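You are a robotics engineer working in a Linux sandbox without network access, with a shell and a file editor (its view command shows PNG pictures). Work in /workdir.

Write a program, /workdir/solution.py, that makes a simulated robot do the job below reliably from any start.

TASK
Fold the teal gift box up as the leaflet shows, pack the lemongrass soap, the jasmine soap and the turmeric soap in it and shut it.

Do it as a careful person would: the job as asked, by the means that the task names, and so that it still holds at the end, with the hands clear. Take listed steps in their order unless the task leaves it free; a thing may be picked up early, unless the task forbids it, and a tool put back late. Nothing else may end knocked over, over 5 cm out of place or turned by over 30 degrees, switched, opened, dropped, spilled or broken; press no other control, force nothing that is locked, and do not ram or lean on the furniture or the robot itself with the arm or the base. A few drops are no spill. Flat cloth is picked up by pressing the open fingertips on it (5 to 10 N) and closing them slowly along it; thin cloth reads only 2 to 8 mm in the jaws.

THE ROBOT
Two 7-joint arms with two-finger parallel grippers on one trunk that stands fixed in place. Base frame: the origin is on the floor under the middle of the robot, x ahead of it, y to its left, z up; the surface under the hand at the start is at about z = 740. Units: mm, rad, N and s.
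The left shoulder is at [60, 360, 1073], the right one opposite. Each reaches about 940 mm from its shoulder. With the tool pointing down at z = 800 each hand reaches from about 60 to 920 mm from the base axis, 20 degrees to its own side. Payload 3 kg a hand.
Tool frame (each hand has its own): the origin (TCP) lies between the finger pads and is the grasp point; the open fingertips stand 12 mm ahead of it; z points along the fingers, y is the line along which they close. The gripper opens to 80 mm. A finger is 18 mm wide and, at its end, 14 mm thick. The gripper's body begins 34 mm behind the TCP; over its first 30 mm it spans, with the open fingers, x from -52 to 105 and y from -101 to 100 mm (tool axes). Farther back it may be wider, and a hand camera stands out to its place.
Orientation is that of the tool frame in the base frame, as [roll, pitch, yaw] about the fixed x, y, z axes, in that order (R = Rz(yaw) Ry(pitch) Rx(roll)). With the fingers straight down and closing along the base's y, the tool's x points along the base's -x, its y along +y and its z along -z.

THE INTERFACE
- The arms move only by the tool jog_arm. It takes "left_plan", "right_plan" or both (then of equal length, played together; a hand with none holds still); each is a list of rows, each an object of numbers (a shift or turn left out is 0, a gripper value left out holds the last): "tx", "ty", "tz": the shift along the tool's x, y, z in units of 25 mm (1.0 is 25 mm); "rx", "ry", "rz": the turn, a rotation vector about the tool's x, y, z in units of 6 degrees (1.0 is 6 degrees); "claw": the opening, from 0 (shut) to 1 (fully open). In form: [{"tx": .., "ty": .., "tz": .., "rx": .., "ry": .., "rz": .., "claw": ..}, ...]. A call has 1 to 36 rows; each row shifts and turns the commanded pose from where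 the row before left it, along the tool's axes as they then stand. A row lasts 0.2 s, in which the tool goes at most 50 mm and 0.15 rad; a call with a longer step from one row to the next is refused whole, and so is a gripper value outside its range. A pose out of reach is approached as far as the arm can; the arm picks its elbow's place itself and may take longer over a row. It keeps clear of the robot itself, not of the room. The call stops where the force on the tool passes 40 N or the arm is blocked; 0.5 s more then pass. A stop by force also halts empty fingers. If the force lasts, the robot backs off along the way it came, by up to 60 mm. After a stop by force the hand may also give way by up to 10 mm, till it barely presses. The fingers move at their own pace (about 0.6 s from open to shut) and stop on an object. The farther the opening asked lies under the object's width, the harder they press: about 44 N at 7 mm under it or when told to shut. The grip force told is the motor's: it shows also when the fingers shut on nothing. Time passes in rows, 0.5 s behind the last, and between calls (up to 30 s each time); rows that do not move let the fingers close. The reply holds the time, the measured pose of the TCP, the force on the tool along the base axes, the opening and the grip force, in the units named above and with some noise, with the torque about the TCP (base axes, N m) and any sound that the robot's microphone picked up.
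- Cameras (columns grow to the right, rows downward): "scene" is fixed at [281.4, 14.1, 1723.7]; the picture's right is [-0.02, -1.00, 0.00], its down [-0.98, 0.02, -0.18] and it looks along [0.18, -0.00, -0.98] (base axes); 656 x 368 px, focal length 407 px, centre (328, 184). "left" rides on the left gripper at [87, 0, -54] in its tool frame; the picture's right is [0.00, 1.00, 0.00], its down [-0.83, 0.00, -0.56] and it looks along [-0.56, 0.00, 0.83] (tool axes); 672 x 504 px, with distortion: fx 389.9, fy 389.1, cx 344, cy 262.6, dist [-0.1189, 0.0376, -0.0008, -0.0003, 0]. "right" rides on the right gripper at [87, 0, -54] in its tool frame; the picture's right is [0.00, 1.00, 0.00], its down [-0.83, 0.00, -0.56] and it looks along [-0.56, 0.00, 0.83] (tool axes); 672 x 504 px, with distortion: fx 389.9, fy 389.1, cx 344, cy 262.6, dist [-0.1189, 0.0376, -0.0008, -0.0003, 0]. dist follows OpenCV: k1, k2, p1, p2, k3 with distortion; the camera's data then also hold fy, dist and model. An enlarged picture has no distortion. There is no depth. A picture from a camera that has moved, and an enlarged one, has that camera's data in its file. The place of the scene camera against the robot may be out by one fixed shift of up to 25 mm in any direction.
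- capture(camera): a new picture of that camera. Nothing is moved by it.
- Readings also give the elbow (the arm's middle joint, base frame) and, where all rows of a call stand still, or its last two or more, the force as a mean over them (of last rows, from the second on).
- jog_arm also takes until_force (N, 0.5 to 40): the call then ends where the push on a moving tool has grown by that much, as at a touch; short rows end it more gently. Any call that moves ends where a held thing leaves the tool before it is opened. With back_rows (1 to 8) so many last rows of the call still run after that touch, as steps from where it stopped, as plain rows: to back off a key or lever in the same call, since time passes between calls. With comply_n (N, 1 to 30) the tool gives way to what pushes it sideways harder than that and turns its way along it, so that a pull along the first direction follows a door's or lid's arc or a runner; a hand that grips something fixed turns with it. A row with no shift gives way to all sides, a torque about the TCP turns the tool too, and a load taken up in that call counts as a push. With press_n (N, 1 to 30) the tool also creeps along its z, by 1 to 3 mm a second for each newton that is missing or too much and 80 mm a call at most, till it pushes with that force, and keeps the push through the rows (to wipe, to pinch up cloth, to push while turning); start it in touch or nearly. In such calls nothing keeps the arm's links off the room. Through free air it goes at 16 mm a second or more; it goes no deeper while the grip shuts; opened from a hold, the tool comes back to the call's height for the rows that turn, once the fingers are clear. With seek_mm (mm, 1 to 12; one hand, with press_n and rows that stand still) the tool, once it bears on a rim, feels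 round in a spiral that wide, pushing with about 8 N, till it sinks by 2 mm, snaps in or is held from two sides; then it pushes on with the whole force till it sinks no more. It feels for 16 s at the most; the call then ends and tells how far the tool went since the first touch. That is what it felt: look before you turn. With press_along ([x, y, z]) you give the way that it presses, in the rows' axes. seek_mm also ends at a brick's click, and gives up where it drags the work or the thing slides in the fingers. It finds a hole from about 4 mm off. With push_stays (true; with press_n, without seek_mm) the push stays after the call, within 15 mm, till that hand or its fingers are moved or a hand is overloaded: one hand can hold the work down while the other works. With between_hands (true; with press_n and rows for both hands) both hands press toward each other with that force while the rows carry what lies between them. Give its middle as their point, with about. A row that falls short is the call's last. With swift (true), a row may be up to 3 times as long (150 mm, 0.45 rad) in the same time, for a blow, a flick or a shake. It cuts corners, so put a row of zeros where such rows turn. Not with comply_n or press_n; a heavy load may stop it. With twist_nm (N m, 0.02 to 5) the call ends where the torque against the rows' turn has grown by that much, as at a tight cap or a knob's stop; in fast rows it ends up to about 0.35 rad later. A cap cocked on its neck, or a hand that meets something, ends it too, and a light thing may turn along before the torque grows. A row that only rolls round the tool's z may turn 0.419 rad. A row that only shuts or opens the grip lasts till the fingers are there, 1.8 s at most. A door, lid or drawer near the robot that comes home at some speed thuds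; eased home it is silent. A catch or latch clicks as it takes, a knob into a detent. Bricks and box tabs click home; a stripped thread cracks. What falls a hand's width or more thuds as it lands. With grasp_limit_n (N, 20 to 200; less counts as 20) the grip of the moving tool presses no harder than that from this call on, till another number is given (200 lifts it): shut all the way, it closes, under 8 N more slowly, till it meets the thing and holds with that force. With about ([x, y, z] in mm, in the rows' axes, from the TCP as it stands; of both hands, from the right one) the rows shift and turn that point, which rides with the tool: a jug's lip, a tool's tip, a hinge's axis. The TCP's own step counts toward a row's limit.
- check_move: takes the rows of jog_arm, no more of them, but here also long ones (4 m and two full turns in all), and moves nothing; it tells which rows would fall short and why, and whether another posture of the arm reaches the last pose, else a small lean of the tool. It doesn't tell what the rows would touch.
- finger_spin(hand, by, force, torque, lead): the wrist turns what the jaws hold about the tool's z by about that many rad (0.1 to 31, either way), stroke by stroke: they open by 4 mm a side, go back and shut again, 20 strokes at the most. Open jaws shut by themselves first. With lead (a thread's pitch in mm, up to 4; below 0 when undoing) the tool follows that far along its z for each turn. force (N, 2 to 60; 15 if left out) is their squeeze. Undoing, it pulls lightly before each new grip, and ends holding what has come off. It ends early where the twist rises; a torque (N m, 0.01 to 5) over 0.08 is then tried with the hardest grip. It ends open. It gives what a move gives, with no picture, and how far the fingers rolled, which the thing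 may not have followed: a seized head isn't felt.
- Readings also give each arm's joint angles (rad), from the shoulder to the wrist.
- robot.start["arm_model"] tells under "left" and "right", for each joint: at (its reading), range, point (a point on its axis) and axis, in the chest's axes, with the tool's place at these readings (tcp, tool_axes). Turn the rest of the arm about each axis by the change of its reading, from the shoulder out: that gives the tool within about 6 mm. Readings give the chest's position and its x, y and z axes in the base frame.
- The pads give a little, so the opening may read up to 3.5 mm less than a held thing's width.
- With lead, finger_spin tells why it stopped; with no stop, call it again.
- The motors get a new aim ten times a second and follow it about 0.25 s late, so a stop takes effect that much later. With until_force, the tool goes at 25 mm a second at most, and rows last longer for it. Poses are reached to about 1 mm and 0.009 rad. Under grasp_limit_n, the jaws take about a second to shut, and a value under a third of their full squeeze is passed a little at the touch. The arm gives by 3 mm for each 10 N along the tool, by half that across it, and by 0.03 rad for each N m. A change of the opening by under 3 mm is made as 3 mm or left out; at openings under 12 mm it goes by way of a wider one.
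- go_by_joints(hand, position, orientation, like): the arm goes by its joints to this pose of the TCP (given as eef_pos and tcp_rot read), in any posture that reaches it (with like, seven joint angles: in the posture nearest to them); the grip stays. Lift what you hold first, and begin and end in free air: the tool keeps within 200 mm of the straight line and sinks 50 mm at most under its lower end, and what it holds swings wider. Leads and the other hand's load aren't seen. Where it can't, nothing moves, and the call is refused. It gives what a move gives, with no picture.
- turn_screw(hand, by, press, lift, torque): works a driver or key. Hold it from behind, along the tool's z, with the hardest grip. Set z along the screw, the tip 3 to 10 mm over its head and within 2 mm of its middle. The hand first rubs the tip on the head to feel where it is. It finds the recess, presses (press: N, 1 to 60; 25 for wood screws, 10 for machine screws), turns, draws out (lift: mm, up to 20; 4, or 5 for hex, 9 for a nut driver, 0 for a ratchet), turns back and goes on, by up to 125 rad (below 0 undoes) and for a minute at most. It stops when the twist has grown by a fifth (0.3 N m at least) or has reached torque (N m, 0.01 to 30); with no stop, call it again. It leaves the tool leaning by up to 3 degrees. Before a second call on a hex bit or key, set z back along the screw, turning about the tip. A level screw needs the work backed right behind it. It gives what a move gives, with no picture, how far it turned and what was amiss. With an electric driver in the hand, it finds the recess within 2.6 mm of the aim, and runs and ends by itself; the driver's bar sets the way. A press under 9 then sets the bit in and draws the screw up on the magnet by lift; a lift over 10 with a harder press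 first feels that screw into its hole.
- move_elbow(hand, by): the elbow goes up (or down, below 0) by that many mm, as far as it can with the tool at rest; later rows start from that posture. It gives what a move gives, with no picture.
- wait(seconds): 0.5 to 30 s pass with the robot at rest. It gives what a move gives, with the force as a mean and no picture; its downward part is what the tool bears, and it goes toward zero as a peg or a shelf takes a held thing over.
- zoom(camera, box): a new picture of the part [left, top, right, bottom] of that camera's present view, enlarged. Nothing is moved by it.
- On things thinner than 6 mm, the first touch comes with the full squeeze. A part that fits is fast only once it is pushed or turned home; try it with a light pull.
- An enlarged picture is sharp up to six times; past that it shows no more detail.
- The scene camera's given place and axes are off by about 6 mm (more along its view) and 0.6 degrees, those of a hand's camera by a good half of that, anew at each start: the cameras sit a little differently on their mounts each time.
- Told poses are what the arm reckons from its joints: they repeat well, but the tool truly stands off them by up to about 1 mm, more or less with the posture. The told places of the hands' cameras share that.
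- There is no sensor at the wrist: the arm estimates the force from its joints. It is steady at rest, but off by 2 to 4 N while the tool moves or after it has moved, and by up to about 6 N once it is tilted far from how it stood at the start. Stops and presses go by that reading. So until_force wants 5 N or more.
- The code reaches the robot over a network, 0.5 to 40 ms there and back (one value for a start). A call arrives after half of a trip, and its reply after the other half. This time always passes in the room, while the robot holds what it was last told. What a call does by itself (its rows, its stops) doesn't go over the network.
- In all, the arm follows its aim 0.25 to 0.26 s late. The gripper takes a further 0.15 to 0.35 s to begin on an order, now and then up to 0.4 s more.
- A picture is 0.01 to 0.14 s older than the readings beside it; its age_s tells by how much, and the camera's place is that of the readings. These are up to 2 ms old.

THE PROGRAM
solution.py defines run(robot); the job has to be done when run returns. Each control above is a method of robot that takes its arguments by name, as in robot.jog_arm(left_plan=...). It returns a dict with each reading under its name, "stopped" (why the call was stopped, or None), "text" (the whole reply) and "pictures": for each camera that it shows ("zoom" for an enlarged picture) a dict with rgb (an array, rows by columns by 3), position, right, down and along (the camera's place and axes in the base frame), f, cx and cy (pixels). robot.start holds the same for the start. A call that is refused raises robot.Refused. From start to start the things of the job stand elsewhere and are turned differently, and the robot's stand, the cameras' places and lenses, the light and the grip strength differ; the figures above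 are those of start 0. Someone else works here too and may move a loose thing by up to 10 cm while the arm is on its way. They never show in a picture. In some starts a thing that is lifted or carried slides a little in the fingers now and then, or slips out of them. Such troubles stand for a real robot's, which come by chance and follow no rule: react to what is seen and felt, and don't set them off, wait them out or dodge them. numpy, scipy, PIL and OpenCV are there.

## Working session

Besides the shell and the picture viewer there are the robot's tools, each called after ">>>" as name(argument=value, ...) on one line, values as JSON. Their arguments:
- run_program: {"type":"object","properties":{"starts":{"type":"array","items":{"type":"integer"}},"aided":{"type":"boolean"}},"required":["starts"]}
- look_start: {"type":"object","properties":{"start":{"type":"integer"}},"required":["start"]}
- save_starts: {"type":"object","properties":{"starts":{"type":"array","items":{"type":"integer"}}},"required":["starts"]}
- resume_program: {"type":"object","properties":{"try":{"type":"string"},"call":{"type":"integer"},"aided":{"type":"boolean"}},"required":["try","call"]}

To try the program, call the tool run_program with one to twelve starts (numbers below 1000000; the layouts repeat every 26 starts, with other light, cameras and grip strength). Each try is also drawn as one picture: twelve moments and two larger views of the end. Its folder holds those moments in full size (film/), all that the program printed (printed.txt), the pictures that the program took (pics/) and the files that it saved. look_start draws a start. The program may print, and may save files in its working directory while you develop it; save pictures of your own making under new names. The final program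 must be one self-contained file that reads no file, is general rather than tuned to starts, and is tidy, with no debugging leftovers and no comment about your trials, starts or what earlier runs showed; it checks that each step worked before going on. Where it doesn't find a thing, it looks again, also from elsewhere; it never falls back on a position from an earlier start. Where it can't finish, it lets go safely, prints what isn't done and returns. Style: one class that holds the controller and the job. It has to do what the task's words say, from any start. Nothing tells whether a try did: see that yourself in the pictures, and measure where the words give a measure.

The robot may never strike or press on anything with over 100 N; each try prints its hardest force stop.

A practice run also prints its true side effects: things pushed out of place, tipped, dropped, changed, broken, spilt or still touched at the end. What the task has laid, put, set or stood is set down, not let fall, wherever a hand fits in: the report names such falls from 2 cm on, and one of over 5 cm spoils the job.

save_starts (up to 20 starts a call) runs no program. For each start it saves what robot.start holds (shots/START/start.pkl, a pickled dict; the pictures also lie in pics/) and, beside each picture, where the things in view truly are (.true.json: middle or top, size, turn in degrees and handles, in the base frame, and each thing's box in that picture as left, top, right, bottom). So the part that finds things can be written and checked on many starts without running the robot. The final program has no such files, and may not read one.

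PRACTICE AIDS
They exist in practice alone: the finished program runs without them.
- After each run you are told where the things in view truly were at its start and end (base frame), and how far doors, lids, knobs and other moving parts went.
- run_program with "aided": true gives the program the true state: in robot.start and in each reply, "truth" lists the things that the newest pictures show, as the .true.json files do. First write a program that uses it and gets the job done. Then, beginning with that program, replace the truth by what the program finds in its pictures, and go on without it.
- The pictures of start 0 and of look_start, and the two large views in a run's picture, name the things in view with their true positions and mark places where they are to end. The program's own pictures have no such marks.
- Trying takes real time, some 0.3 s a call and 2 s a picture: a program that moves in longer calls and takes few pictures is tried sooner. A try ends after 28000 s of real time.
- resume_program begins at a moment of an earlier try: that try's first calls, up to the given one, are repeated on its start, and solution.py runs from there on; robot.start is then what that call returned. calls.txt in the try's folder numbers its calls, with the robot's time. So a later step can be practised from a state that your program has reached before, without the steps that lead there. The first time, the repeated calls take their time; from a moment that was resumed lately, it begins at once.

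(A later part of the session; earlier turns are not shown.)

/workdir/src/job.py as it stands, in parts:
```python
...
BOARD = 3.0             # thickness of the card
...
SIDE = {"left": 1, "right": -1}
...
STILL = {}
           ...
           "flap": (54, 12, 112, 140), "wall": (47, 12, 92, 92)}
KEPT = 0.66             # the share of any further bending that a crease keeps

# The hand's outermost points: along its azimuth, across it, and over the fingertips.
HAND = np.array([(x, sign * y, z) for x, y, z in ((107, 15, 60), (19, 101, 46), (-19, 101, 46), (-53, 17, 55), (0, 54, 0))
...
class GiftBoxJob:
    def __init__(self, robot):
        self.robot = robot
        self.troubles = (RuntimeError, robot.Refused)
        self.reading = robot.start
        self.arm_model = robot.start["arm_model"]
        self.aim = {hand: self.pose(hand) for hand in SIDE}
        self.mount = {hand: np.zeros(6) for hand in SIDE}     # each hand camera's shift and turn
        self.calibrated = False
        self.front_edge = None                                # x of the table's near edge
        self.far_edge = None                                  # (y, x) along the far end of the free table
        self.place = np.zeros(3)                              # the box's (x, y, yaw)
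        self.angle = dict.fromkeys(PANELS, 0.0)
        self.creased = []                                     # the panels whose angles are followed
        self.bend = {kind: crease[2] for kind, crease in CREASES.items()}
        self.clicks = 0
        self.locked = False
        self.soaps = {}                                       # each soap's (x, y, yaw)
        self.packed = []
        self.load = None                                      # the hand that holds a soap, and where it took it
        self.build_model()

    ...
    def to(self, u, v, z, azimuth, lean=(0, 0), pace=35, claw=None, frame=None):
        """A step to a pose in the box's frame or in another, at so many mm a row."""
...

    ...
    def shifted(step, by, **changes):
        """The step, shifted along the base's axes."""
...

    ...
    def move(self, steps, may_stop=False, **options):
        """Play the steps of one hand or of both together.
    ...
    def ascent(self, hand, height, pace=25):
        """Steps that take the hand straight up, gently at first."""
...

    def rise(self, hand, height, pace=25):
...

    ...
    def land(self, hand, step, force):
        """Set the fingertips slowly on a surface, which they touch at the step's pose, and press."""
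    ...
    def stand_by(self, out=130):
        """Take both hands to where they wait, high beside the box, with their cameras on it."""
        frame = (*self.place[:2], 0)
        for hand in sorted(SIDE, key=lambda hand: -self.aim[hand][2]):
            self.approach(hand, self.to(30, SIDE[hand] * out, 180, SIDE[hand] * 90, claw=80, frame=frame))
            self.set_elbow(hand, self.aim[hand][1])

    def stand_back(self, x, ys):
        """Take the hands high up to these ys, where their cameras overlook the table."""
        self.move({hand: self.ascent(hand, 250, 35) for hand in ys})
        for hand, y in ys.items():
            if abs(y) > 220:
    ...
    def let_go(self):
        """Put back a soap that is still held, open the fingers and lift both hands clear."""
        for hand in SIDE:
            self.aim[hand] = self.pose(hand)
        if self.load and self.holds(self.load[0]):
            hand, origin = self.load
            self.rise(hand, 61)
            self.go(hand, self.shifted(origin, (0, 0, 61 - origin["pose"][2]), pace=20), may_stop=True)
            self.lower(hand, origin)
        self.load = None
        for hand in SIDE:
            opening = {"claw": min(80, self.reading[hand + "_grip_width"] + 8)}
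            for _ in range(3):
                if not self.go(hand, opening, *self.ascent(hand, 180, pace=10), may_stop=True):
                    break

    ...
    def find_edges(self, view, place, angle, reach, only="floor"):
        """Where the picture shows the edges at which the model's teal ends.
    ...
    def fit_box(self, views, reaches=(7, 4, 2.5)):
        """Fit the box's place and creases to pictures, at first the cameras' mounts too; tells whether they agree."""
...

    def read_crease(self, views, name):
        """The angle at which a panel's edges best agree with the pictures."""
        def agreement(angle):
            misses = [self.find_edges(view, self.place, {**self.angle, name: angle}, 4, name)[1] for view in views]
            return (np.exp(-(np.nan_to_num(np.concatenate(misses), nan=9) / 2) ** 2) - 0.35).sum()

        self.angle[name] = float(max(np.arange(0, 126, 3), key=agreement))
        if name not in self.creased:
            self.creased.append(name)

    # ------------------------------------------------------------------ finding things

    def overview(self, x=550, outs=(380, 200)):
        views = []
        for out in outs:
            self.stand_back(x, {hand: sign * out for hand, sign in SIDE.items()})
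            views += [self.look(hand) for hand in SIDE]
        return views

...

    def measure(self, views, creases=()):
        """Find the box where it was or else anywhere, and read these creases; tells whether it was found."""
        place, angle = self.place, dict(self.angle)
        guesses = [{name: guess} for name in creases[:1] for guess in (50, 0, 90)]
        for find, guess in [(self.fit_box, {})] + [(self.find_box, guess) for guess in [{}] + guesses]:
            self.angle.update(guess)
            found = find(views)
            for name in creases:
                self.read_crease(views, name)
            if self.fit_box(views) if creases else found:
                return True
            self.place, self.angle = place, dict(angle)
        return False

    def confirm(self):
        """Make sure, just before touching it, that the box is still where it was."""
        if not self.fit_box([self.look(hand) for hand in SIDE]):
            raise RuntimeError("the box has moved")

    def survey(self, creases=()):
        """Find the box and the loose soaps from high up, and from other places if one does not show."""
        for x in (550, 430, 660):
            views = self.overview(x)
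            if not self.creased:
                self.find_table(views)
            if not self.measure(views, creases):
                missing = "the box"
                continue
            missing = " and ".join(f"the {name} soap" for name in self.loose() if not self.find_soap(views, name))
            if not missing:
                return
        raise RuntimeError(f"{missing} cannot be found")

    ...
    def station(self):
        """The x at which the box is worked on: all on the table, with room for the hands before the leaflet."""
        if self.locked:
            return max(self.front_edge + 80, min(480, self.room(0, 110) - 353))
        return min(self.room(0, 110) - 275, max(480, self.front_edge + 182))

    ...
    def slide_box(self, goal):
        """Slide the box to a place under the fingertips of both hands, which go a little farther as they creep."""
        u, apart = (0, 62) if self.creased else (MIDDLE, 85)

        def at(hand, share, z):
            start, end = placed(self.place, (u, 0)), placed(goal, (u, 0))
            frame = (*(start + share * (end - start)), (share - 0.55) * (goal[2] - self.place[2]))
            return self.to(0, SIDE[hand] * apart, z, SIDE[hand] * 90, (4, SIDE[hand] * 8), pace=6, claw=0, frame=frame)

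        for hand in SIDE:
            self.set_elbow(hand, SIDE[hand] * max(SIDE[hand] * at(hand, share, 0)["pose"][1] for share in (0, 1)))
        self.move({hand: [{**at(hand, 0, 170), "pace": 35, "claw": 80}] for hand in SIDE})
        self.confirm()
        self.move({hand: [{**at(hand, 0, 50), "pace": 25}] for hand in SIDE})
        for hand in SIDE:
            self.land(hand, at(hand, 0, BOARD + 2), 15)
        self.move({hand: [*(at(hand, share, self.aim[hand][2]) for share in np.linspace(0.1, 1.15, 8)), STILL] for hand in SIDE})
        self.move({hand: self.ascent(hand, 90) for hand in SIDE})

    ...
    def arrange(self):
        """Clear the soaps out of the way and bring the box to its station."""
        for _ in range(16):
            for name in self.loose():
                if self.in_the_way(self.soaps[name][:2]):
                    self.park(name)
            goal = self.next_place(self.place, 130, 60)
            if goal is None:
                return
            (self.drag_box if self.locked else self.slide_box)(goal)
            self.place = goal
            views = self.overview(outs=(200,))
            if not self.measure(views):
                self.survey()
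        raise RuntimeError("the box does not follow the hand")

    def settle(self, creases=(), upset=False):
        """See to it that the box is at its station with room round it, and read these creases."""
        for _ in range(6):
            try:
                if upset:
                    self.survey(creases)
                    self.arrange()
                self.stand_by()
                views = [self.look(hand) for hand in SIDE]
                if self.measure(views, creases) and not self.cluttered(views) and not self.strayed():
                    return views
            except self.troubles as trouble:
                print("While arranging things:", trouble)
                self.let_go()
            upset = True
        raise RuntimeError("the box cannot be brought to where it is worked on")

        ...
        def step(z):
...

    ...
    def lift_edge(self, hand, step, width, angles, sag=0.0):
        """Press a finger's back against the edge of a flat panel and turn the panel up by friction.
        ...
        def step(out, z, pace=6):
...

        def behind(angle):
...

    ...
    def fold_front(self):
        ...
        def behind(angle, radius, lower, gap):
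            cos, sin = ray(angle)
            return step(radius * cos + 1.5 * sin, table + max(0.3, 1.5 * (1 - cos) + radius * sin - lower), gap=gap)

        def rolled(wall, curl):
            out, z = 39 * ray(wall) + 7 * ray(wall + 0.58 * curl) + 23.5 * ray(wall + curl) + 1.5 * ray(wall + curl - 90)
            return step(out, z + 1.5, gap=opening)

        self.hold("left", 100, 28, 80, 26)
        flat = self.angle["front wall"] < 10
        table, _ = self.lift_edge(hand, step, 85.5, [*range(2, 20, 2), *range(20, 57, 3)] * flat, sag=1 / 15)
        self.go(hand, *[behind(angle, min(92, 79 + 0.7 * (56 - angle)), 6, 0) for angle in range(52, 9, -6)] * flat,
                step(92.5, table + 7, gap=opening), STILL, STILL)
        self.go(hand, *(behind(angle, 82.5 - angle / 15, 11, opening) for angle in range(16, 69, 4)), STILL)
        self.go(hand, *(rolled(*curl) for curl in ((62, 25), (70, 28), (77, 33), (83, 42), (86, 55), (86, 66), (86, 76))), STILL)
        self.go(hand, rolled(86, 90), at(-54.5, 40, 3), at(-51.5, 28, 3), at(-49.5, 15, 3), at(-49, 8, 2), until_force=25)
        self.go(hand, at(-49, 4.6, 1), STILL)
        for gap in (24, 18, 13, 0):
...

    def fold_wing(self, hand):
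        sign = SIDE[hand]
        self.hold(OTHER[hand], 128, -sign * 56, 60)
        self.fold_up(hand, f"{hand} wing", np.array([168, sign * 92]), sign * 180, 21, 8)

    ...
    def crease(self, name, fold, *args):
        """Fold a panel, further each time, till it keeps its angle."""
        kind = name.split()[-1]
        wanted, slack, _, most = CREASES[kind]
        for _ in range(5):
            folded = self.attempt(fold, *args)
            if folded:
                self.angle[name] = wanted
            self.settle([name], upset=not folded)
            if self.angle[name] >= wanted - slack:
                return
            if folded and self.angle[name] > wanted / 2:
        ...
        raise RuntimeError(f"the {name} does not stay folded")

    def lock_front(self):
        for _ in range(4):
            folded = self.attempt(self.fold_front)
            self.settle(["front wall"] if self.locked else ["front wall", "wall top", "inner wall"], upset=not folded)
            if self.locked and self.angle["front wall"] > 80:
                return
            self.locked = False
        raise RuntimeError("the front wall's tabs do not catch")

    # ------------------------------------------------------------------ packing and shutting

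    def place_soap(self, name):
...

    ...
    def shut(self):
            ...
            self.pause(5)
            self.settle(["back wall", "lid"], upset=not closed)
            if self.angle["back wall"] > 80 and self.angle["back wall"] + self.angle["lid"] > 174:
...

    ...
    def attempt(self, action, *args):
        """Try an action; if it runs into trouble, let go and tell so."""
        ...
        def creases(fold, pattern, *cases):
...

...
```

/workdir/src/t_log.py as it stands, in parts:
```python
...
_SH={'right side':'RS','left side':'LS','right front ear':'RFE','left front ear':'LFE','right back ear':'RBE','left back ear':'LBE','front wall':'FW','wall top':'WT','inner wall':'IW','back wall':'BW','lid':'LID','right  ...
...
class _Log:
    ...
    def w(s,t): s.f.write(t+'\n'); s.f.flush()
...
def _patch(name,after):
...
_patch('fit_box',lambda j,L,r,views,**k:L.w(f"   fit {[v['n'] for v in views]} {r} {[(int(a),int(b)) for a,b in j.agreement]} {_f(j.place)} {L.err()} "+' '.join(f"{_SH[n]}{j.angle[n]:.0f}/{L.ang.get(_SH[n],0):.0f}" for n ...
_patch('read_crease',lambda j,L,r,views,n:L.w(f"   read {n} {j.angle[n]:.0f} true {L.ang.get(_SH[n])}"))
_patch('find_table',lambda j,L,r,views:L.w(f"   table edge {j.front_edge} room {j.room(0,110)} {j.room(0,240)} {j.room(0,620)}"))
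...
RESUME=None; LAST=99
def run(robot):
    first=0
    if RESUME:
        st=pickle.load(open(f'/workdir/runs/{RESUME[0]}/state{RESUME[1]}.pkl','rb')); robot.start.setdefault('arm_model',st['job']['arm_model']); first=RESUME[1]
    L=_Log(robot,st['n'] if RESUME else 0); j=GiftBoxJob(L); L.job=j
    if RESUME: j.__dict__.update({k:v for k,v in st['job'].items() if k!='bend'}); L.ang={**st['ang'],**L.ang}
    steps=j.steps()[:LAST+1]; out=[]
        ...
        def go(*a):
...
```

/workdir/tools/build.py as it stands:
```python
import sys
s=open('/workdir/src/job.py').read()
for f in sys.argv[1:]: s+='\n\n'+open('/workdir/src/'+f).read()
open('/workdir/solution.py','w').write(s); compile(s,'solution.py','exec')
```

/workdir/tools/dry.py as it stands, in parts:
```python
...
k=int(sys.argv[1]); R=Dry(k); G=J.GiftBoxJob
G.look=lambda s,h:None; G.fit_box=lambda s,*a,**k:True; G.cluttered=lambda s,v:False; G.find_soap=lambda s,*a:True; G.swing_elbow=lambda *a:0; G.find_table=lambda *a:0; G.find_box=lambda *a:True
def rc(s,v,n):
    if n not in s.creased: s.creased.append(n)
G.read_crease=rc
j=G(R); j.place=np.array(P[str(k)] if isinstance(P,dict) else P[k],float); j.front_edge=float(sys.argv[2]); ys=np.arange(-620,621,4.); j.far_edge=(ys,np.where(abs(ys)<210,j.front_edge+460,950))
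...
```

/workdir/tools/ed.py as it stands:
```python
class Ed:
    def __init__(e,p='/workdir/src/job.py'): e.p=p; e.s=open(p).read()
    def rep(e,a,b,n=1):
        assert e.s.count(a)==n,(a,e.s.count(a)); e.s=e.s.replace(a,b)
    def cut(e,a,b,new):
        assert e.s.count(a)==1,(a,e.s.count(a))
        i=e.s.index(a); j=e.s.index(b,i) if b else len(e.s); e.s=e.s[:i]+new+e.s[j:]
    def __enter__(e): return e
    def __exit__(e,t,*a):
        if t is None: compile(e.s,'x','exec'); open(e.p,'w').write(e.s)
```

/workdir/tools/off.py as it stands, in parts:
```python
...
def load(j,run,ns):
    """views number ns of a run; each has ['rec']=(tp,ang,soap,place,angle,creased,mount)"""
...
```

```bash
cd /workdir && ./py - <<'E'
from ed import Ed
with Ed() as e:
    e.cut('''        flat = self.angle["front wall"] < 10''','''    def fold_wing(self, hand):''','''        flat = int(self.angle["front wall"] < 10)
        table, _ = self.lift_edge(hand, step, 85.5, [*range(2, 20, 2), *range(20, 57, 3)] * flat, sag=1 / 15)
        self.go(hand, *[behind(angle, min(92, 79 + 0.7 * (56 - angle)), 6, 0) for angle in range(52, 9, -6)] * flat,
                step(92.5, table + 7, gap=opening), STILL, STILL)
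        self.go(hand, *(behind(angle, 82.5 - angle / 15, 11, opening) for angle in range(16, 69, 4)), STILL)
        self.go(hand, *(rolled(*curl) for curl in ((62, 25), (70, 28), (77, 33), (83, 42), (86, 55), (86, 66), (86, 76))), STILL)
        self.go(hand, rolled(86, 90), at(-54.5, 40, 3), at(-51.5, 28, 3), at(-49.5, 15, 3), at(-49, 6, 2), STILL, until_force=25)
        self.push_tabs_home()

    def push_tabs_home(self):
        """Squeeze the inner wall upright with both hands, for its tabs drag on the floor, then press on its top."""
        def at(hand, u, z, pace, claw=None):
            return self.to(u, SIDE[hand] * 58, z, SIDE[hand] * 90, (0, 5 * (hand == "left")), pace=pace, claw=claw)

        self.rise("left", 70)
        self.go("left", at("left", 90, 70, 20, claw=40), at("left", -49.5, 70, 25), STILL, at("left", -49.5, 9, 6))
        self.clicks = 0
        for gap in (24, 18, 13, 0, 0):
            self.move({hand: [at(hand, -63 + max(gap, 10) / 2, 8.5, 2, gap), *[STILL] * 4] for hand in SIDE}, may_stop=True)
        self.go("left", {"claw": 22}, STILL, at("left", -58, 54, 8), at("left", -52, 54, 8, claw=0), STILL, at("left", -52, 46, 2))
        for left, right in ((38, 6), (35, 3), (32, 0), (31, -4)):
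            steps = {"left": [at("left", -52, left, 1), STILL, STILL], "right": [at("right", -58, right, 1), STILL, STILL]}
            if self.move(steps, may_stop=True) or self.clicks >= 2:
                break
        self.go("right", at("right", -58, 7, 3), {"claw": 22 if self.clicks else 70}, STILL, at("right", -58, 90, 8))
        if self.clicks:
            self.go("left", at("left", -52, 31.5, 1), STILL, STILL, may_stop=True)
        self.rise("left", 90, pace=8)
        self.angle.update({f"{side} front ear": 90 for side in SIDE})
        self.angle.update(FRONT_STATES[-1 if self.clicks else -2])

''')
    e.cut('''    def lock_front(self):''','''    # ------------------------------------------------------------------ packing and shutting''','''    def lock_front(self):
        for _ in range(4):
            self.settle(FRONT_STATES, upset=not self.attempt(self.fold_front))
            if self.locked():
                return
        raise RuntimeError("the front wall's tabs do not catch")

    def locked(self):
        return self.angle["front wall"] > 80 and self.angle["wall top"] + self.angle["inner wall"] > 160

''')
    e.rep('''        self.locked = False
        self.soaps''','''        self.soaps''')
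    e.rep('''        if self.locked:
            return max(self.front_edge + 80''','''        if self.locked():
            return max(self.front_edge + 80''')
    e.rep('''(self.drag_box if self.locked else self.slide_box)''','''(self.drag_box if self.locked() else self.slide_box)''')
    e.rep('''KEPT = 0.66 ''','''KEPT = 0.66 ''')
    e.rep('''# The hand's outermost points''','''# The shapes in which the front wall and the lid come to rest, from flat to finished.
FRONT_STATES = [dict(zip(("front wall", "wall top", "inner wall"), angles)) for angles in (
    (0, 0, 0), (14, 0, 0), (30, 3, 2), (50, 20, 5), (50, 38, 12), (50, 55, 28), (40, 55, 45), (50, 55, 62), (90, 87, 92))]
LID_STATES = [{"back wall": wall, "lid": lid, "flap": 88 if lid > 85 else 54}
              for wall in (40, 48, 56, 88) for lid in range(0, 97, 8)]

# The hand's outermost points''')
    e.cut('''    def read_crease(self, views, name):''','''    # ------------------------------------------------------------------ finding things''','''    def read_creases(self, views, states):
        """Adopt that one of several states, each some panels' angles, which best agrees with the pictures."""
        def agreement(state):
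            misses = [self.find_edges(view, self.place, {**self.angle, **state}, 4, next(iter(state)))[1] for view in views]
            return (np.exp(-(np.nan_to_num(np.concatenate(misses), nan=9) / 2) ** 2) - 0.35).sum()

        self.angle.update(max(states, key=agreement))
        self.creased += [name for name in states[0] if name not in self.creased]

''')
    e.cut('''    def measure(self, views, creases=()):''','''    def confirm(self):''','''    def measure(self, views, states=()):
        """Find the box where it was or else anywhere, in one of these states; tells whether it was found."""
        place, angle = self.place, dict(self.angle)
        guesses = [{}, *states[::len(states) // 4 + 1]]
        for find, guess in [(self.fit_box, {})] + [(self.find_box, guess) for guess in guesses]:
            self.angle.update(guess)
            found = find(views)
            if states:
                self.read_creases(views, states)
                found = self.fit_box(views)
            if found:
                return True
            self.place, self.angle = place, dict(angle)
        return False

''')
    e.rep('def survey(self, creases=()):','def survey(self, states=()):')
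    e.rep('if not self.measure(views, creases):','if not self.measure(views, states):')
    e.rep('''    def settle(self, creases=(), upset=False):
        """See to it that the box is at its station with room round it, and read these creases."""''','''    def settle(self, states=(), upset=False):
        """See to it that the box is at its station with room round it, and tell in which of these states it is."""''')
    e.rep('self.survey(creases)','self.survey(states)')
    e.rep('if self.measure(views, creases) and','if self.measure(views, states) and')
    e.rep('self.settle([name], upset=not folded)','self.settle([{name: angle} for angle in range(0, 126, 3)], upset=not folded)')
    e.rep('self.settle(["back wall", "lid"], upset=not closed)','self.settle(LID_STATES, upset=not closed)')
    e.rep('''        for hand in SIDE:
            opening = {"claw": min(80, self.reading[hand + "_grip_width"] + 8)}
            for _ in range(3):
                if not self.go(hand, opening, *self.ascent(hand, 180, pace=10), may_stop=True):
                    break
''','''        for hand in sorted(SIDE, key=lambda hand: -self.aim[hand][2]):
            for _ in range(3):
                here, width = {"pose": self.aim[hand]}, self.reading[hand + "_grip_width"]
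                steps = [self.shifted(here, (0, 0, z), pace=pace, claw=min(80, width + more))
                         for z, pace, more in ((0, 4, 8), (8, 4, 16), (18, 4, 36), (max(20, 180 - here["pose"][2]), 10, 80))]
                if not self.go(hand, *steps, may_stop=True):
                    break
''')
    e.rep('''(4, SIDE[hand] * 8), pace=6, claw=0, frame=frame)''','''(5, SIDE[hand] * 8), pace=6, claw=12, frame=frame)''')
    e.rep('''self.land(hand, at(hand, 0, BOARD + 2), 15)''','''self.land(hand, at(hand, 0, BOARD + 2.5), 16)''')
with Ed('src/t_log.py') as e:
    e.rep('''_patch('read_crease',lambda j,L,r,views,n:L.w(f"   read {n} {j.angle[n]:.0f} true {L.ang.get(_SH[n])}"))''','''_patch('read_creases',lambda j,L,r,views,S:L.w("   read "+' '.join(f"{_SH[n]} {j.angle[n]:.0f}/{L.ang.get(_SH[n])}" for n in S[0])))''')
    e.rep("if k!='bend'}","if k not in('bend','locked')}")
    e.rep('''if RESUME:
        st=pickle.load(open(f'/workdir/runs/{RESUME[0]}/state''','''if RESUME:
        st=pickle.load(open(f'/workdir/runs/{RESUME[0]}/state''')
with Ed('tools/dry.py') as e:
    e.rep('''def rc(s,v,n):
    if n not in s.creased: s.creased.append(n)
G.read_crease=rc''','''def rc(s,v,S): s.creased+=[n for n in S[0] if n not in s.creased]
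G.read_creases=rc''')
    e.rep('G.swing_elbow','G.set_elbow')
E
./py tools/dry.py 0 244 | tail -2; echo "RESUME=('063_start10',7)" > src/t_opt.py; ./py tools/build.py t_log.py t_opt.py
```

```text
The box is folded, packed and shut.
2620 266 {'fold_up:937': (4, 'bump/body'), 'fold_up:939': (4, 'body/bump'), 'fold_ear:958': (8, 'body/bump'), 'close_lid:1134': (8, 'body/bump'), 'close_lid:1135': (8, 'bump/body')}
```

>>> resume_program(try="063_start10", call=218, aided=true)

```text
start 10: the program ran to its end; ended at 1442 s after 526 calls; force stops 1, the hardest at 40 N; side effects: none; picture: runs/064_start10/film.png
truly, at the start (base frame, mm): teal gift box middle [419.0, -248.0, 741.0], turned 10.0 degrees; teal gift box inside top [419.0, -247.0, 743.0], turned 10.0 degrees; jasmine soap middle [622.0, 115.0, 752.0], turned 132.0 degrees; turmeric soap middle [404.0, -482.0, 752.0], turned 111.0 degrees; teal gift box front wall middle [434.0, -328.0, 741.0], turned to -0.0 degrees (shut 90.0, open 0.0); teal gift box wall top middle [438.0, -351.0, 741.0], turned to -0.0 degrees (shut 90.0, open 0.0); teal gift box inner wall middle [442.0, -373.0, 741.0], turned to 0.0 degrees (shut 90.0, open 0.0); teal gift box right front ear middle [548.0, -308.0, 741.0], turned to 0.0 degrees (shut 90.0, open 0.0); teal gift box left front ear middle [320.0, -350.0, 741.0], turned to 0.0 degrees (shut 90.0, open 0.0); teal gift box right side middle [533.0, -227.0, 741.0], turned to 0.0 degrees (shut 90.0, open 0.0); teal gift box left side middle [305.0, -269.0, 741.0], turned to 0.0 degrees (shut 90.0, open 0.0); teal gift box right lid wing middle [495.0, -72.0, 741.0], turned to 0.0 degrees (shut 90.0, open 0.0); teal gift box back wall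 middle [404.0, -168.0, 741.0], turned to -0.0 degrees (shut 90.0, open 0.0); teal gift box right back ear middle [519.0, -148.0, 741.0], turned to 0.0 degrees (shut 90.0, open 0.0); teal gift box left back ear middle [291.0, -190.0, 741.0], turned to 0.0 degrees (shut 90.0, open 0.0); teal gift box lid flap middle [378.0, -23.0, 741.0], turned to 0.0 degrees (shut 90.0, open 0.0)
truly, at the end (base frame, mm): teal gift box middle [353.0, 2.0, 741.0], turned -90.0 degrees; lemongrass soap middle [357.0, 56.0, 755.0], turned -90.0 degrees; teal gift box inside top [354.0, 2.0, 743.0], turned -90.0 degrees; jasmine soap middle [358.0, 1.0, 755.0], turned 90.0 degrees; turmeric soap middle [356.0, -52.0, 755.0], turned 90.0 degrees; teal gift box right lid wing middle [477.0, -89.0, 819.0], turned to 90.2 degrees (shut 90.0, open 0.0); teal gift box lid flap middle [523.0, 3.0, 861.0], turned to 52.4 degrees (shut 90.0, open 0.0); teal gift box wall top middle [294.0, 2.0, 781.0], turned to 86.2 degrees (shut 90.0, open 0.0); teal gift box lid middle [484.0, 3.0, 807.0], turned to 0.1 degrees (shut 90.0, open 0.0); teal gift box right side middle [353.0, -94.0, 761.0], turned to 89.7 degrees (shut 90.0, open 0.0); teal gift box right back ear middle [413.0, -72.0, 761.0], turned to 85.7 degrees (shut 90.0, open 0.0); teal gift box inner wall middle [298.0, 2.0, 762.0], turned to 92.7 degrees (shut 90.0, open 0.0); teal gift box right front ear middle [295.0, -70.0, 761.0], turned to 89.5 degrees (shut 90.0, open 0.0); teal gift box front wall middle [291.0, 2.0, 761.0], turned to 89.2 degrees (shut 90.0, open 0.0); teal gift box back wall middle [429.0, 3.0, 755.0], turned to 43.3 degrees (shut 90.0, open 0.0); teal gift box left lid wing middle [476.0, 94.0, 819.0],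 turned to 94.5 degrees (shut 90.0, open 0.0)
truly, parts that move: teal gift box front wall turns from 90 (shut) to 0 (open) degrees: -0 at the start, -0 to 90.6 on the way, 89.2 at the end; teal gift box wall top turns from 90 (shut) to 0 (open) degrees: -0 at the start, -0 to 98.1 on the way, 86.2 at the end; teal gift box inner wall turns from 90 (shut) to 0 (open) degrees: 0 at the start, 0 to 109.3 on the way, 92.7 at the end; teal gift box right front ear turns from 90 (shut) to 0 (open) degrees: 0 at the start, -45.6 to 144.8 on the way, 89.5 at the end; teal gift box left front ear turns from 90 (shut) to 0 (open) degrees: 0 at the start, -44.9 to 145.9 on the way, 89.5 at the end; teal gift box right side turns from 90 (shut) to 0 (open) degrees: 0 at the start, 0 to 150.6 on the way, 89.7 at the end; teal gift box left side turns from 90 (shut) to 0 (open) degrees: 0 at the start, 0 to 150.5 on the way, 89.6 at the end; teal gift box right lid wing turns from 90 (shut) to 0 (open) degrees: 0 at the start, 0 to 158.9 on the way, 90.2 at the end
Trying again: the box has moved
Trying again: the box has moved
Trying again: stopped in row 5 (left hand): the force on the tool passed its limit at 40 N (the readings are from after the stop); the commanded pose is now the measured one
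Trying again: the turmeric soap does not lie still
While arranging things: the turmeric soap does not lie still
While arranging things: the turmeric soap does not lie still
While arranging things: the turmeric soap does not lie still
While arranging things: the turmeric soap does not lie still
While arranging things: the turmeric soap does not lie still
While arranging things: the turmeric soap does not lie still
Giving up: the box cannot be brought to where it is worked on. Not done: pack the turmeric soap; shut the lid
744 calls FW89 WT86 IW93 RFE90 LFE90 RS90 LS90 RW90 BW43 RBE86 LBE85 FL52 LID0 LW94
```

```bash
cd /workdir && ls runs | tail -8 && grep -n "===\|read\|STOP\|False\|soap\|CLUTT" runs/064_start10/log.txt | cut -c1-220
```

```text
062_start22
062_start25
062_start5
062_start8
063_start0
063_start10
063_start5
064_start10
1:=== 7 lock the front wall (call 218)
17:235 528s push_tabs_home:999<fold_front:988 L[-51.5 56.0 9.7]a90 F[-1 -1 2] w24/0 s64y500 R[-53.0 -56.3 10.4]a-91 F[2 -1 1] w22/17 s63y481 err[0.6 0.2 0.4] t1 FW88 WT96 IW62 !! ['stopped in row 4 (right hand): the held
31:   read FW 90/89.2 WT 87/88.4 IW 92/90.6
39:   read FW 90/89.2 WT 87/88.4 IW 92/90.6
41:   soap lemongrass [254, 255, 257, 258] True [319.0 279.9 135.9] err[0.0 -1.1 0.9] z12
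42:   soap jasmine [254, 255, 257, 258] True [539.4 279.5 43.5] err[0.4 -0.5 1.5] z12
43:   soap turmeric [254, 255, 257, 258] True [405.2 -482.8 -160.3] err[1.2 -0.8 -1.3] z12
57:   read FW 90/89.2 WT 87/87.2 IW 92/91.7
59:=== 8 fold the left wing (call 274)
76:   read LW 93/94.5
78:=== 9 fold the right wing (call 292)
95:   read RW 96/94.5
97:=== 10 fold the flap (call 310)
114:   read FL 51/52.3
116:=== 11 fold the back wall (call 328)
130:   read BW 48/46.9
132:=== 12 pack the lemongrass soap (call 343)
138:   soap lemongrass [349] True [319.6 279.2 135.9] err[0.6 -1.8 0.9] z12
139:350 809s grasp:728<place_soap:1065 L[-36.4 277.6 38.3]a46 F[1 0 1] w80/0 s-32y155 err[1.1 -0.2 0.1] 
140:351 811s grasp:729<place_soap:1065 L[-36.6 276.9 12.8]a46 F[-1 -0 1] w80/0 s-35y128 err[1.2 -0.2 0.1] 
141:352 812s grasp:730<place_soap:1065 L[-36.7 277.0 13.0]a46 F[-1 -0 1] w68/21 s-35y128 err[1.1 -0.2 0.1] 
142:353 815s carry:737<place_soap:1075 L[3.6 170.1 61.2]a89 F[-1 0 -2] w68/22 s-36y144 err[1.0 -0.3 0.2] 
144:356 817s carry:737<place_soap:1077 L[2.7 54.1 60.9]a89 F[-1 0 -2] w68/21 s-39y124 err[0.2 -1.5 -0.3] 
146:358 822s put:750<place_soap:1078 L[2.9 54.3 15.9]a89 F[-1 -1 1] w73/0 s-40y98 err[0.2 -1.5 -0.3] 
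153:   soap lemongrass [364, 365] True [358.9 55.9 -0.2] err[0.9 0.9 0.8] z15
154:=== 13 pack the jasmine soap (call 365)
160:   soap jasmine [371] True [539.3 279.6 42.3] err[0.3 -0.4 0.3] z12
161:372 845s grasp:728<place_soap:1065 L[182.4 279.5 38.5]a132 F[-0 0 -0] w80/0 s-1y320 err[1.1 -0.1 0.1] 
162:373 846s grasp:729<place_soap:1065 L[182.6 279.5 13.5]a132 F[-2 -1 1] w80/0 s-1y317 err[1.1 -0.1 0.1] 
163:374 848s grasp:730<place_soap:1065 L[182.6 279.5 13.5]a132 F[-2 -1 1] w68/21 s-1y317 err[1.1 -0.1 0.1] 
164:375 851s carry:737<place_soap:1075 L[3.6 169.5 61.9]a90 F[-2 1 -1] w68/21 s1y308 err[1.0 -0.3 0.2] 
165:   fit [376, 377] False [(7, 15), (111, 123)] [354.2 1.5 -0.5] err[1.0 -0.3 0.2] WT77/87 RW95/90 BW48/47
176:   soap jasmine [385, 386, 388, 389] True [540.1 280.0 42.6] err[0.1 -1.0 0.6] z12
177:   soap turmeric [385, 386, 388, 389] True [405.6 -482.4 18.6] err[1.6 -0.4 -2.4] z12
183:   soap jasmine [394, 395] False 
190:   soap jasmine [400, 401, 403, 404] True [540.3 281.2 42.1] err[0.3 0.2 0.1] z12
191:   soap turmeric [400, 401, 403, 404] True [405.7 -482.9 -160.5] err[1.7 -0.9 -1.5] z12
199:   soap jasmine [412] True [540.6 280.2 42.3] err[0.6 -0.8 0.3] z12
200:413 929s grasp:728<place_soap:1065 L[181.5 280.4 38.2]a132 F[0 0 -1] w80/0 s-1y320 err[2.0 0.8 -0.3] 
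201:414 930s grasp:729<place_soap:1065 L[181.3 280.8 12.9]a132 F[-1 -1 0] w80/0 s-1y317 err[2.0 0.8 -0.3] 
202:415 932s grasp:730<place_soap:1065 L[181.3 280.9 12.8]a132 F[-1 -1 0] w68/22 s-1y316 err[2.0 0.8 -0.3] 
203:416 935s carry:737<place_soap:1075 L[2.9 169.9 61.6]a89 F[-0 -0 -1] w68/20 s1y309 err[2.0 0.7 -0.2] 
204:   fit [417, 418] False [(1, 11), (118, 132)] [355.2 2.5 -0.9] err[2.0 0.7 -0.2] RS96/90 WT77/87 LW91/94 RW93/90 BW48/47
215:   soap jasmine [426, 427, 429, 430] True [540.9 281.0 42.8] err[-0.1 -0.0 0.8] z12
216:   soap turmeric [426, 427, 429, 430] True [405.5 -483.0 18.7] err[1.5 -1.0 -2.3] z12
222:   soap jasmine [435, 436] False 
229:   soap jasmine [441, 442, 444, 445] True [541.0 281.2 42.2] err[-0.0 0.2 0.2] z12
230:   soap turmeric [441, 442, 444, 445] True [405.0 -482.6 19.5] err[1.0 -0.6 -1.5] z12
238:   soap jasmine [453] True [540.8 280.9 42.2] err[-0.2 -0.1 0.2] z12
239:454 1015s grasp:728<place_soap:1065 L[183.1 281.1 38.2]a132 F[-0 -1 -1] w80/0 s-1y320 err[1.4 -0.0 -0.1] 
240:455 1016s grasp:729<place_soap:1065 L[182.5 281.5 23.9]a132 F[-1 -1 -0] w80/0 s-1y318 err[1.4 -0.0 -0.1]  !! ['stopped in row 5 (left hand): the force on the tool passed its limit at 40 N (the readings are from after
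249:   soap jasmine [461, 462, 464, 465] True [490.4 261.6 40.2] err[0.4 -0.4 0.2] z12
250:   soap turmeric [461, 462, 464, 465] True [405.3 -483.0 18.8] err[1.3 -1.0 -2.2] z12
255:   fit [470, 471] False [(7, 126), (45, 304)] [354.7 1.6 -0.6] err[35.9 -24.2 -8.6] WT77/87 LW92/94 RW95/90 BW48/44
263:   soap jasmine [476, 477, 479, 480] True [490.5 261.6 39.5] err[0.5 -0.4 -0.5] z12
264:   soap turmeric [476, 477, 479, 480] True [405.3 -482.9 19.0] err[1.3 -0.9 -2.0] z12
278:   soap jasmine [495, 496] True [489.8 261.7 36.3] err[-0.2 -0.3 -3.7] z12
284:   soap jasmine [502] True [490.3 261.8 40.4] err[0.3 -0.2 0.4] z12
285:503 1104s grasp:728<place_soap:1065 L[138.9 259.0 37.3]a130 F[0 -2 1] w80/0 s-1y316 err[0.9 -0.3 0.2] 
286:504 1106s grasp:729<place_soap:1065 L[139.4 258.9 12.9]a131 F[1 -2 1] w80/0 s-1y312 err[0.9 -0.3 0.2] 
287:505 1107s grasp:730<place_soap:1065 L[139.3 259.0 12.9]a131 F[1 -2 1] w68/20 s-1y312 err[0.9 -0.3 0.2] 
288:506 1110s carry:737<place_soap:1075 L[2.5 170.2 61.3]a91 F[-1 -0 -2] w68/20 s1y309 err[1.0 -0.3 0.2] 
290:509 1112s carry:737<place_soap:1077 L[3.0 0.4 60.8]a90 F[-1 0 -0] w68/21 s3y245 err[1.5 -1.2 -0.3] 
292:511 1117s put:750<place_soap:1078 L[2.8 0.2 15.9]a90 F[1 -1 1] w73/0 s4y220 err[1.5 -1.2 -0.3] 
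299:   soap jasmine [517, 518] True [358.4 4.5 0.1] err[0.4 3.5 0.1] z15
300:=== 14 pack the turmeric soap (call 518)
306:   soap turmeric [524] True [404.6 -483.2 22.1] err[0.6 -1.2 1.1] z12
307:525 1142s grasp:728<place_soap:1065 R[46.4 -486.3 37.2]a-68 F[1 -1 1] w80/0 s-4y373 err[0.9 -0.2 0.1] 
308:526 1143s grasp:729<place_soap:1065 R[46.3 -485.8 12.3]a-68 F[-0 -1 2] w80/0 s-3y382 err[0.9 -0.2 0.1] 
309:527 1145s grasp:730<place_soap:1065 R[46.2 -485.8 12.3]a-68 F[-0 -1 2] w68/22 s-3y382 err[0.9 -0.2 0.1] 
310:528 1149s carry:737<place_soap:1075 R[2.1 -170.8 60.6]a-89 F[-0 -1 -1] w68/21 s-3y283 err[1.0 -0.2 0.2] 
312:531 1151s carry:737<place_soap:1077 R[1.3 -54.3 61.0]a-89 F[-1 -2 0] w68/21 s-4y233 err[1.1 -2.1 0.2] 
314:533 1156s put:750<place_soap:1078 R[1.9 -54.0 15.7]a-89 F[-0 -1 1] w73/0 s-5y195 err[1.1 -2.1 0.2] 
321:   soap turmeric [539, 540] True [357.6 -34.6 -0.8] err[1.6 17.4 -0.8] z15
327:   soap turmeric [546] True [234.5 -33.7 91.5] err[-121.5 18.3 -88.5] z15
331:   soap turmeric [550] True [370.4 -21.2 91.7] err[14.4 30.8 -88.3] z15
335:   soap turmeric [554] True [351.6 -38.2 86.4] err[-4.4 13.8 86.4] z15
339:   soap turmeric [558] True [354.9 -52.8 179.5] err[-1.1 -0.8 -0.5] z15
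348:   soap turmeric [564, 565, 567, 568] False 
352:   soap turmeric [570, 571, 573, 574] True [358.0 -24.9 0.2] err[2.0 27.1 0.2] z15
355:   soap turmeric [577] True [353.6 -37.8 89.4] err[-2.4 14.2 89.4] z15
359:   soap turmeric [581] True [234.6 -23.5 74.9] err[-121.4 28.5 74.9] z15
363:   soap turmeric [585] True [365.6 -33.8 89.5] err[9.6 18.2 89.5] z15
367:   soap turmeric [589] True [233.6 -47.6 88.7] err[-122.4 4.4 88.7] z15
376:   soap turmeric [595, 596, 598, 599] False 
380:   soap turmeric [601, 602, 604, 605] True [359.0 -20.5 114.0] err[3.0 31.5 -66.0] z15
383:   soap turmeric [608] True [367.6 -35.6 88.2] err[11.6 16.4 88.2] z15
387:   soap turmeric [612] True [237.6 -51.5 90.4] err[-118.4 0.5 -89.6] z15
391:   soap turmeric [616] True [360.3 -29.2 91.4] err[4.3 22.8 -88.6] z15
395:   soap turmeric [620] True [232.5 -52.7 91.1] err[-123.5 -0.7 -88.9] z15
403:   soap turmeric [625, 626, 628, 629] False 
407:   soap turmeric [631, 632, 634, 635] True [358.8 -21.2 113.5] err[2.8 30.8 -66.5] z15
410:   soap turmeric [638] True [368.3 -35.7 88.5] err[12.3 16.3 88.5] z15
414:   soap turmeric [642] True [236.6 -48.6 88.9] err[-119.4 3.4 88.9] z15
418:   soap turmeric [646] True [360.7 -29.8 91.2] err[4.7 22.2 -88.8] z15
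422:   soap turmeric [650] True [231.2 -49.4 87.0] err[-124.8 2.6 87.0] z15
430:   soap turmeric [655, 656, 658, 659] False 
434:   soap turmeric [661, 662, 664, 665] True [358.3 -20.5 114.1] err[2.3 31.5 -65.9] z15
437:   soap turmeric [668] True [368.1 -35.1 87.6] err[12.1 16.9 87.6] z15
441:   soap turmeric [672] True [235.6 -47.6 87.4] err[-120.4 4.4 87.4] z15
445:   soap turmeric [676] True [361.0 -30.0 92.4] err[5.0 22.0 -87.6] z15
449:   soap turmeric [680] True [234.1 -53.9 91.5] err[-121.9 -1.9 -88.5] z15
457:   soap turmeric [685, 686, 688, 689] False 
461:   soap turmeric [691, 692, 694, 695] True [358.3 -22.6 -0.2] err[2.3 29.4 -0.2] z15
464:   soap turmeric [698] True [354.3 -53.1 1.7] err[-1.7 -1.1 1.7] z15
468:   soap turmeric [702] True [356.3 -38.1 92.0] err[0.3 13.9 -88.0] z15
472:   soap turmeric [706] True [234.3 -54.4 89.7] err[-121.7 -2.4 89.7] z15
476:   soap turmeric [710] True [361.4 -29.3 92.3] err[5.4 22.7 -87.7] z15
484:   soap turmeric [715, 716, 718, 719] False 
488:   soap turmeric [721, 722, 724, 725] True [357.5 -22.1 -179.5] err[1.5 29.9 0.5] z15
491:   soap turmeric [728] True [353.3 -37.6 88.7] err[-2.7 14.4 88.7] z15
495:   soap turmeric [732] True [232.2 -25.3 75.8] err[-123.8 26.7 75.8] z15
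499:   soap turmeric [736] True [364.9 -33.9 89.2] err[8.9 18.1 89.2] z15
503:   soap turmeric [740] True [235.8 -48.5 88.7] err[-120.2 3.5 88.7] z15
510:=== end
```

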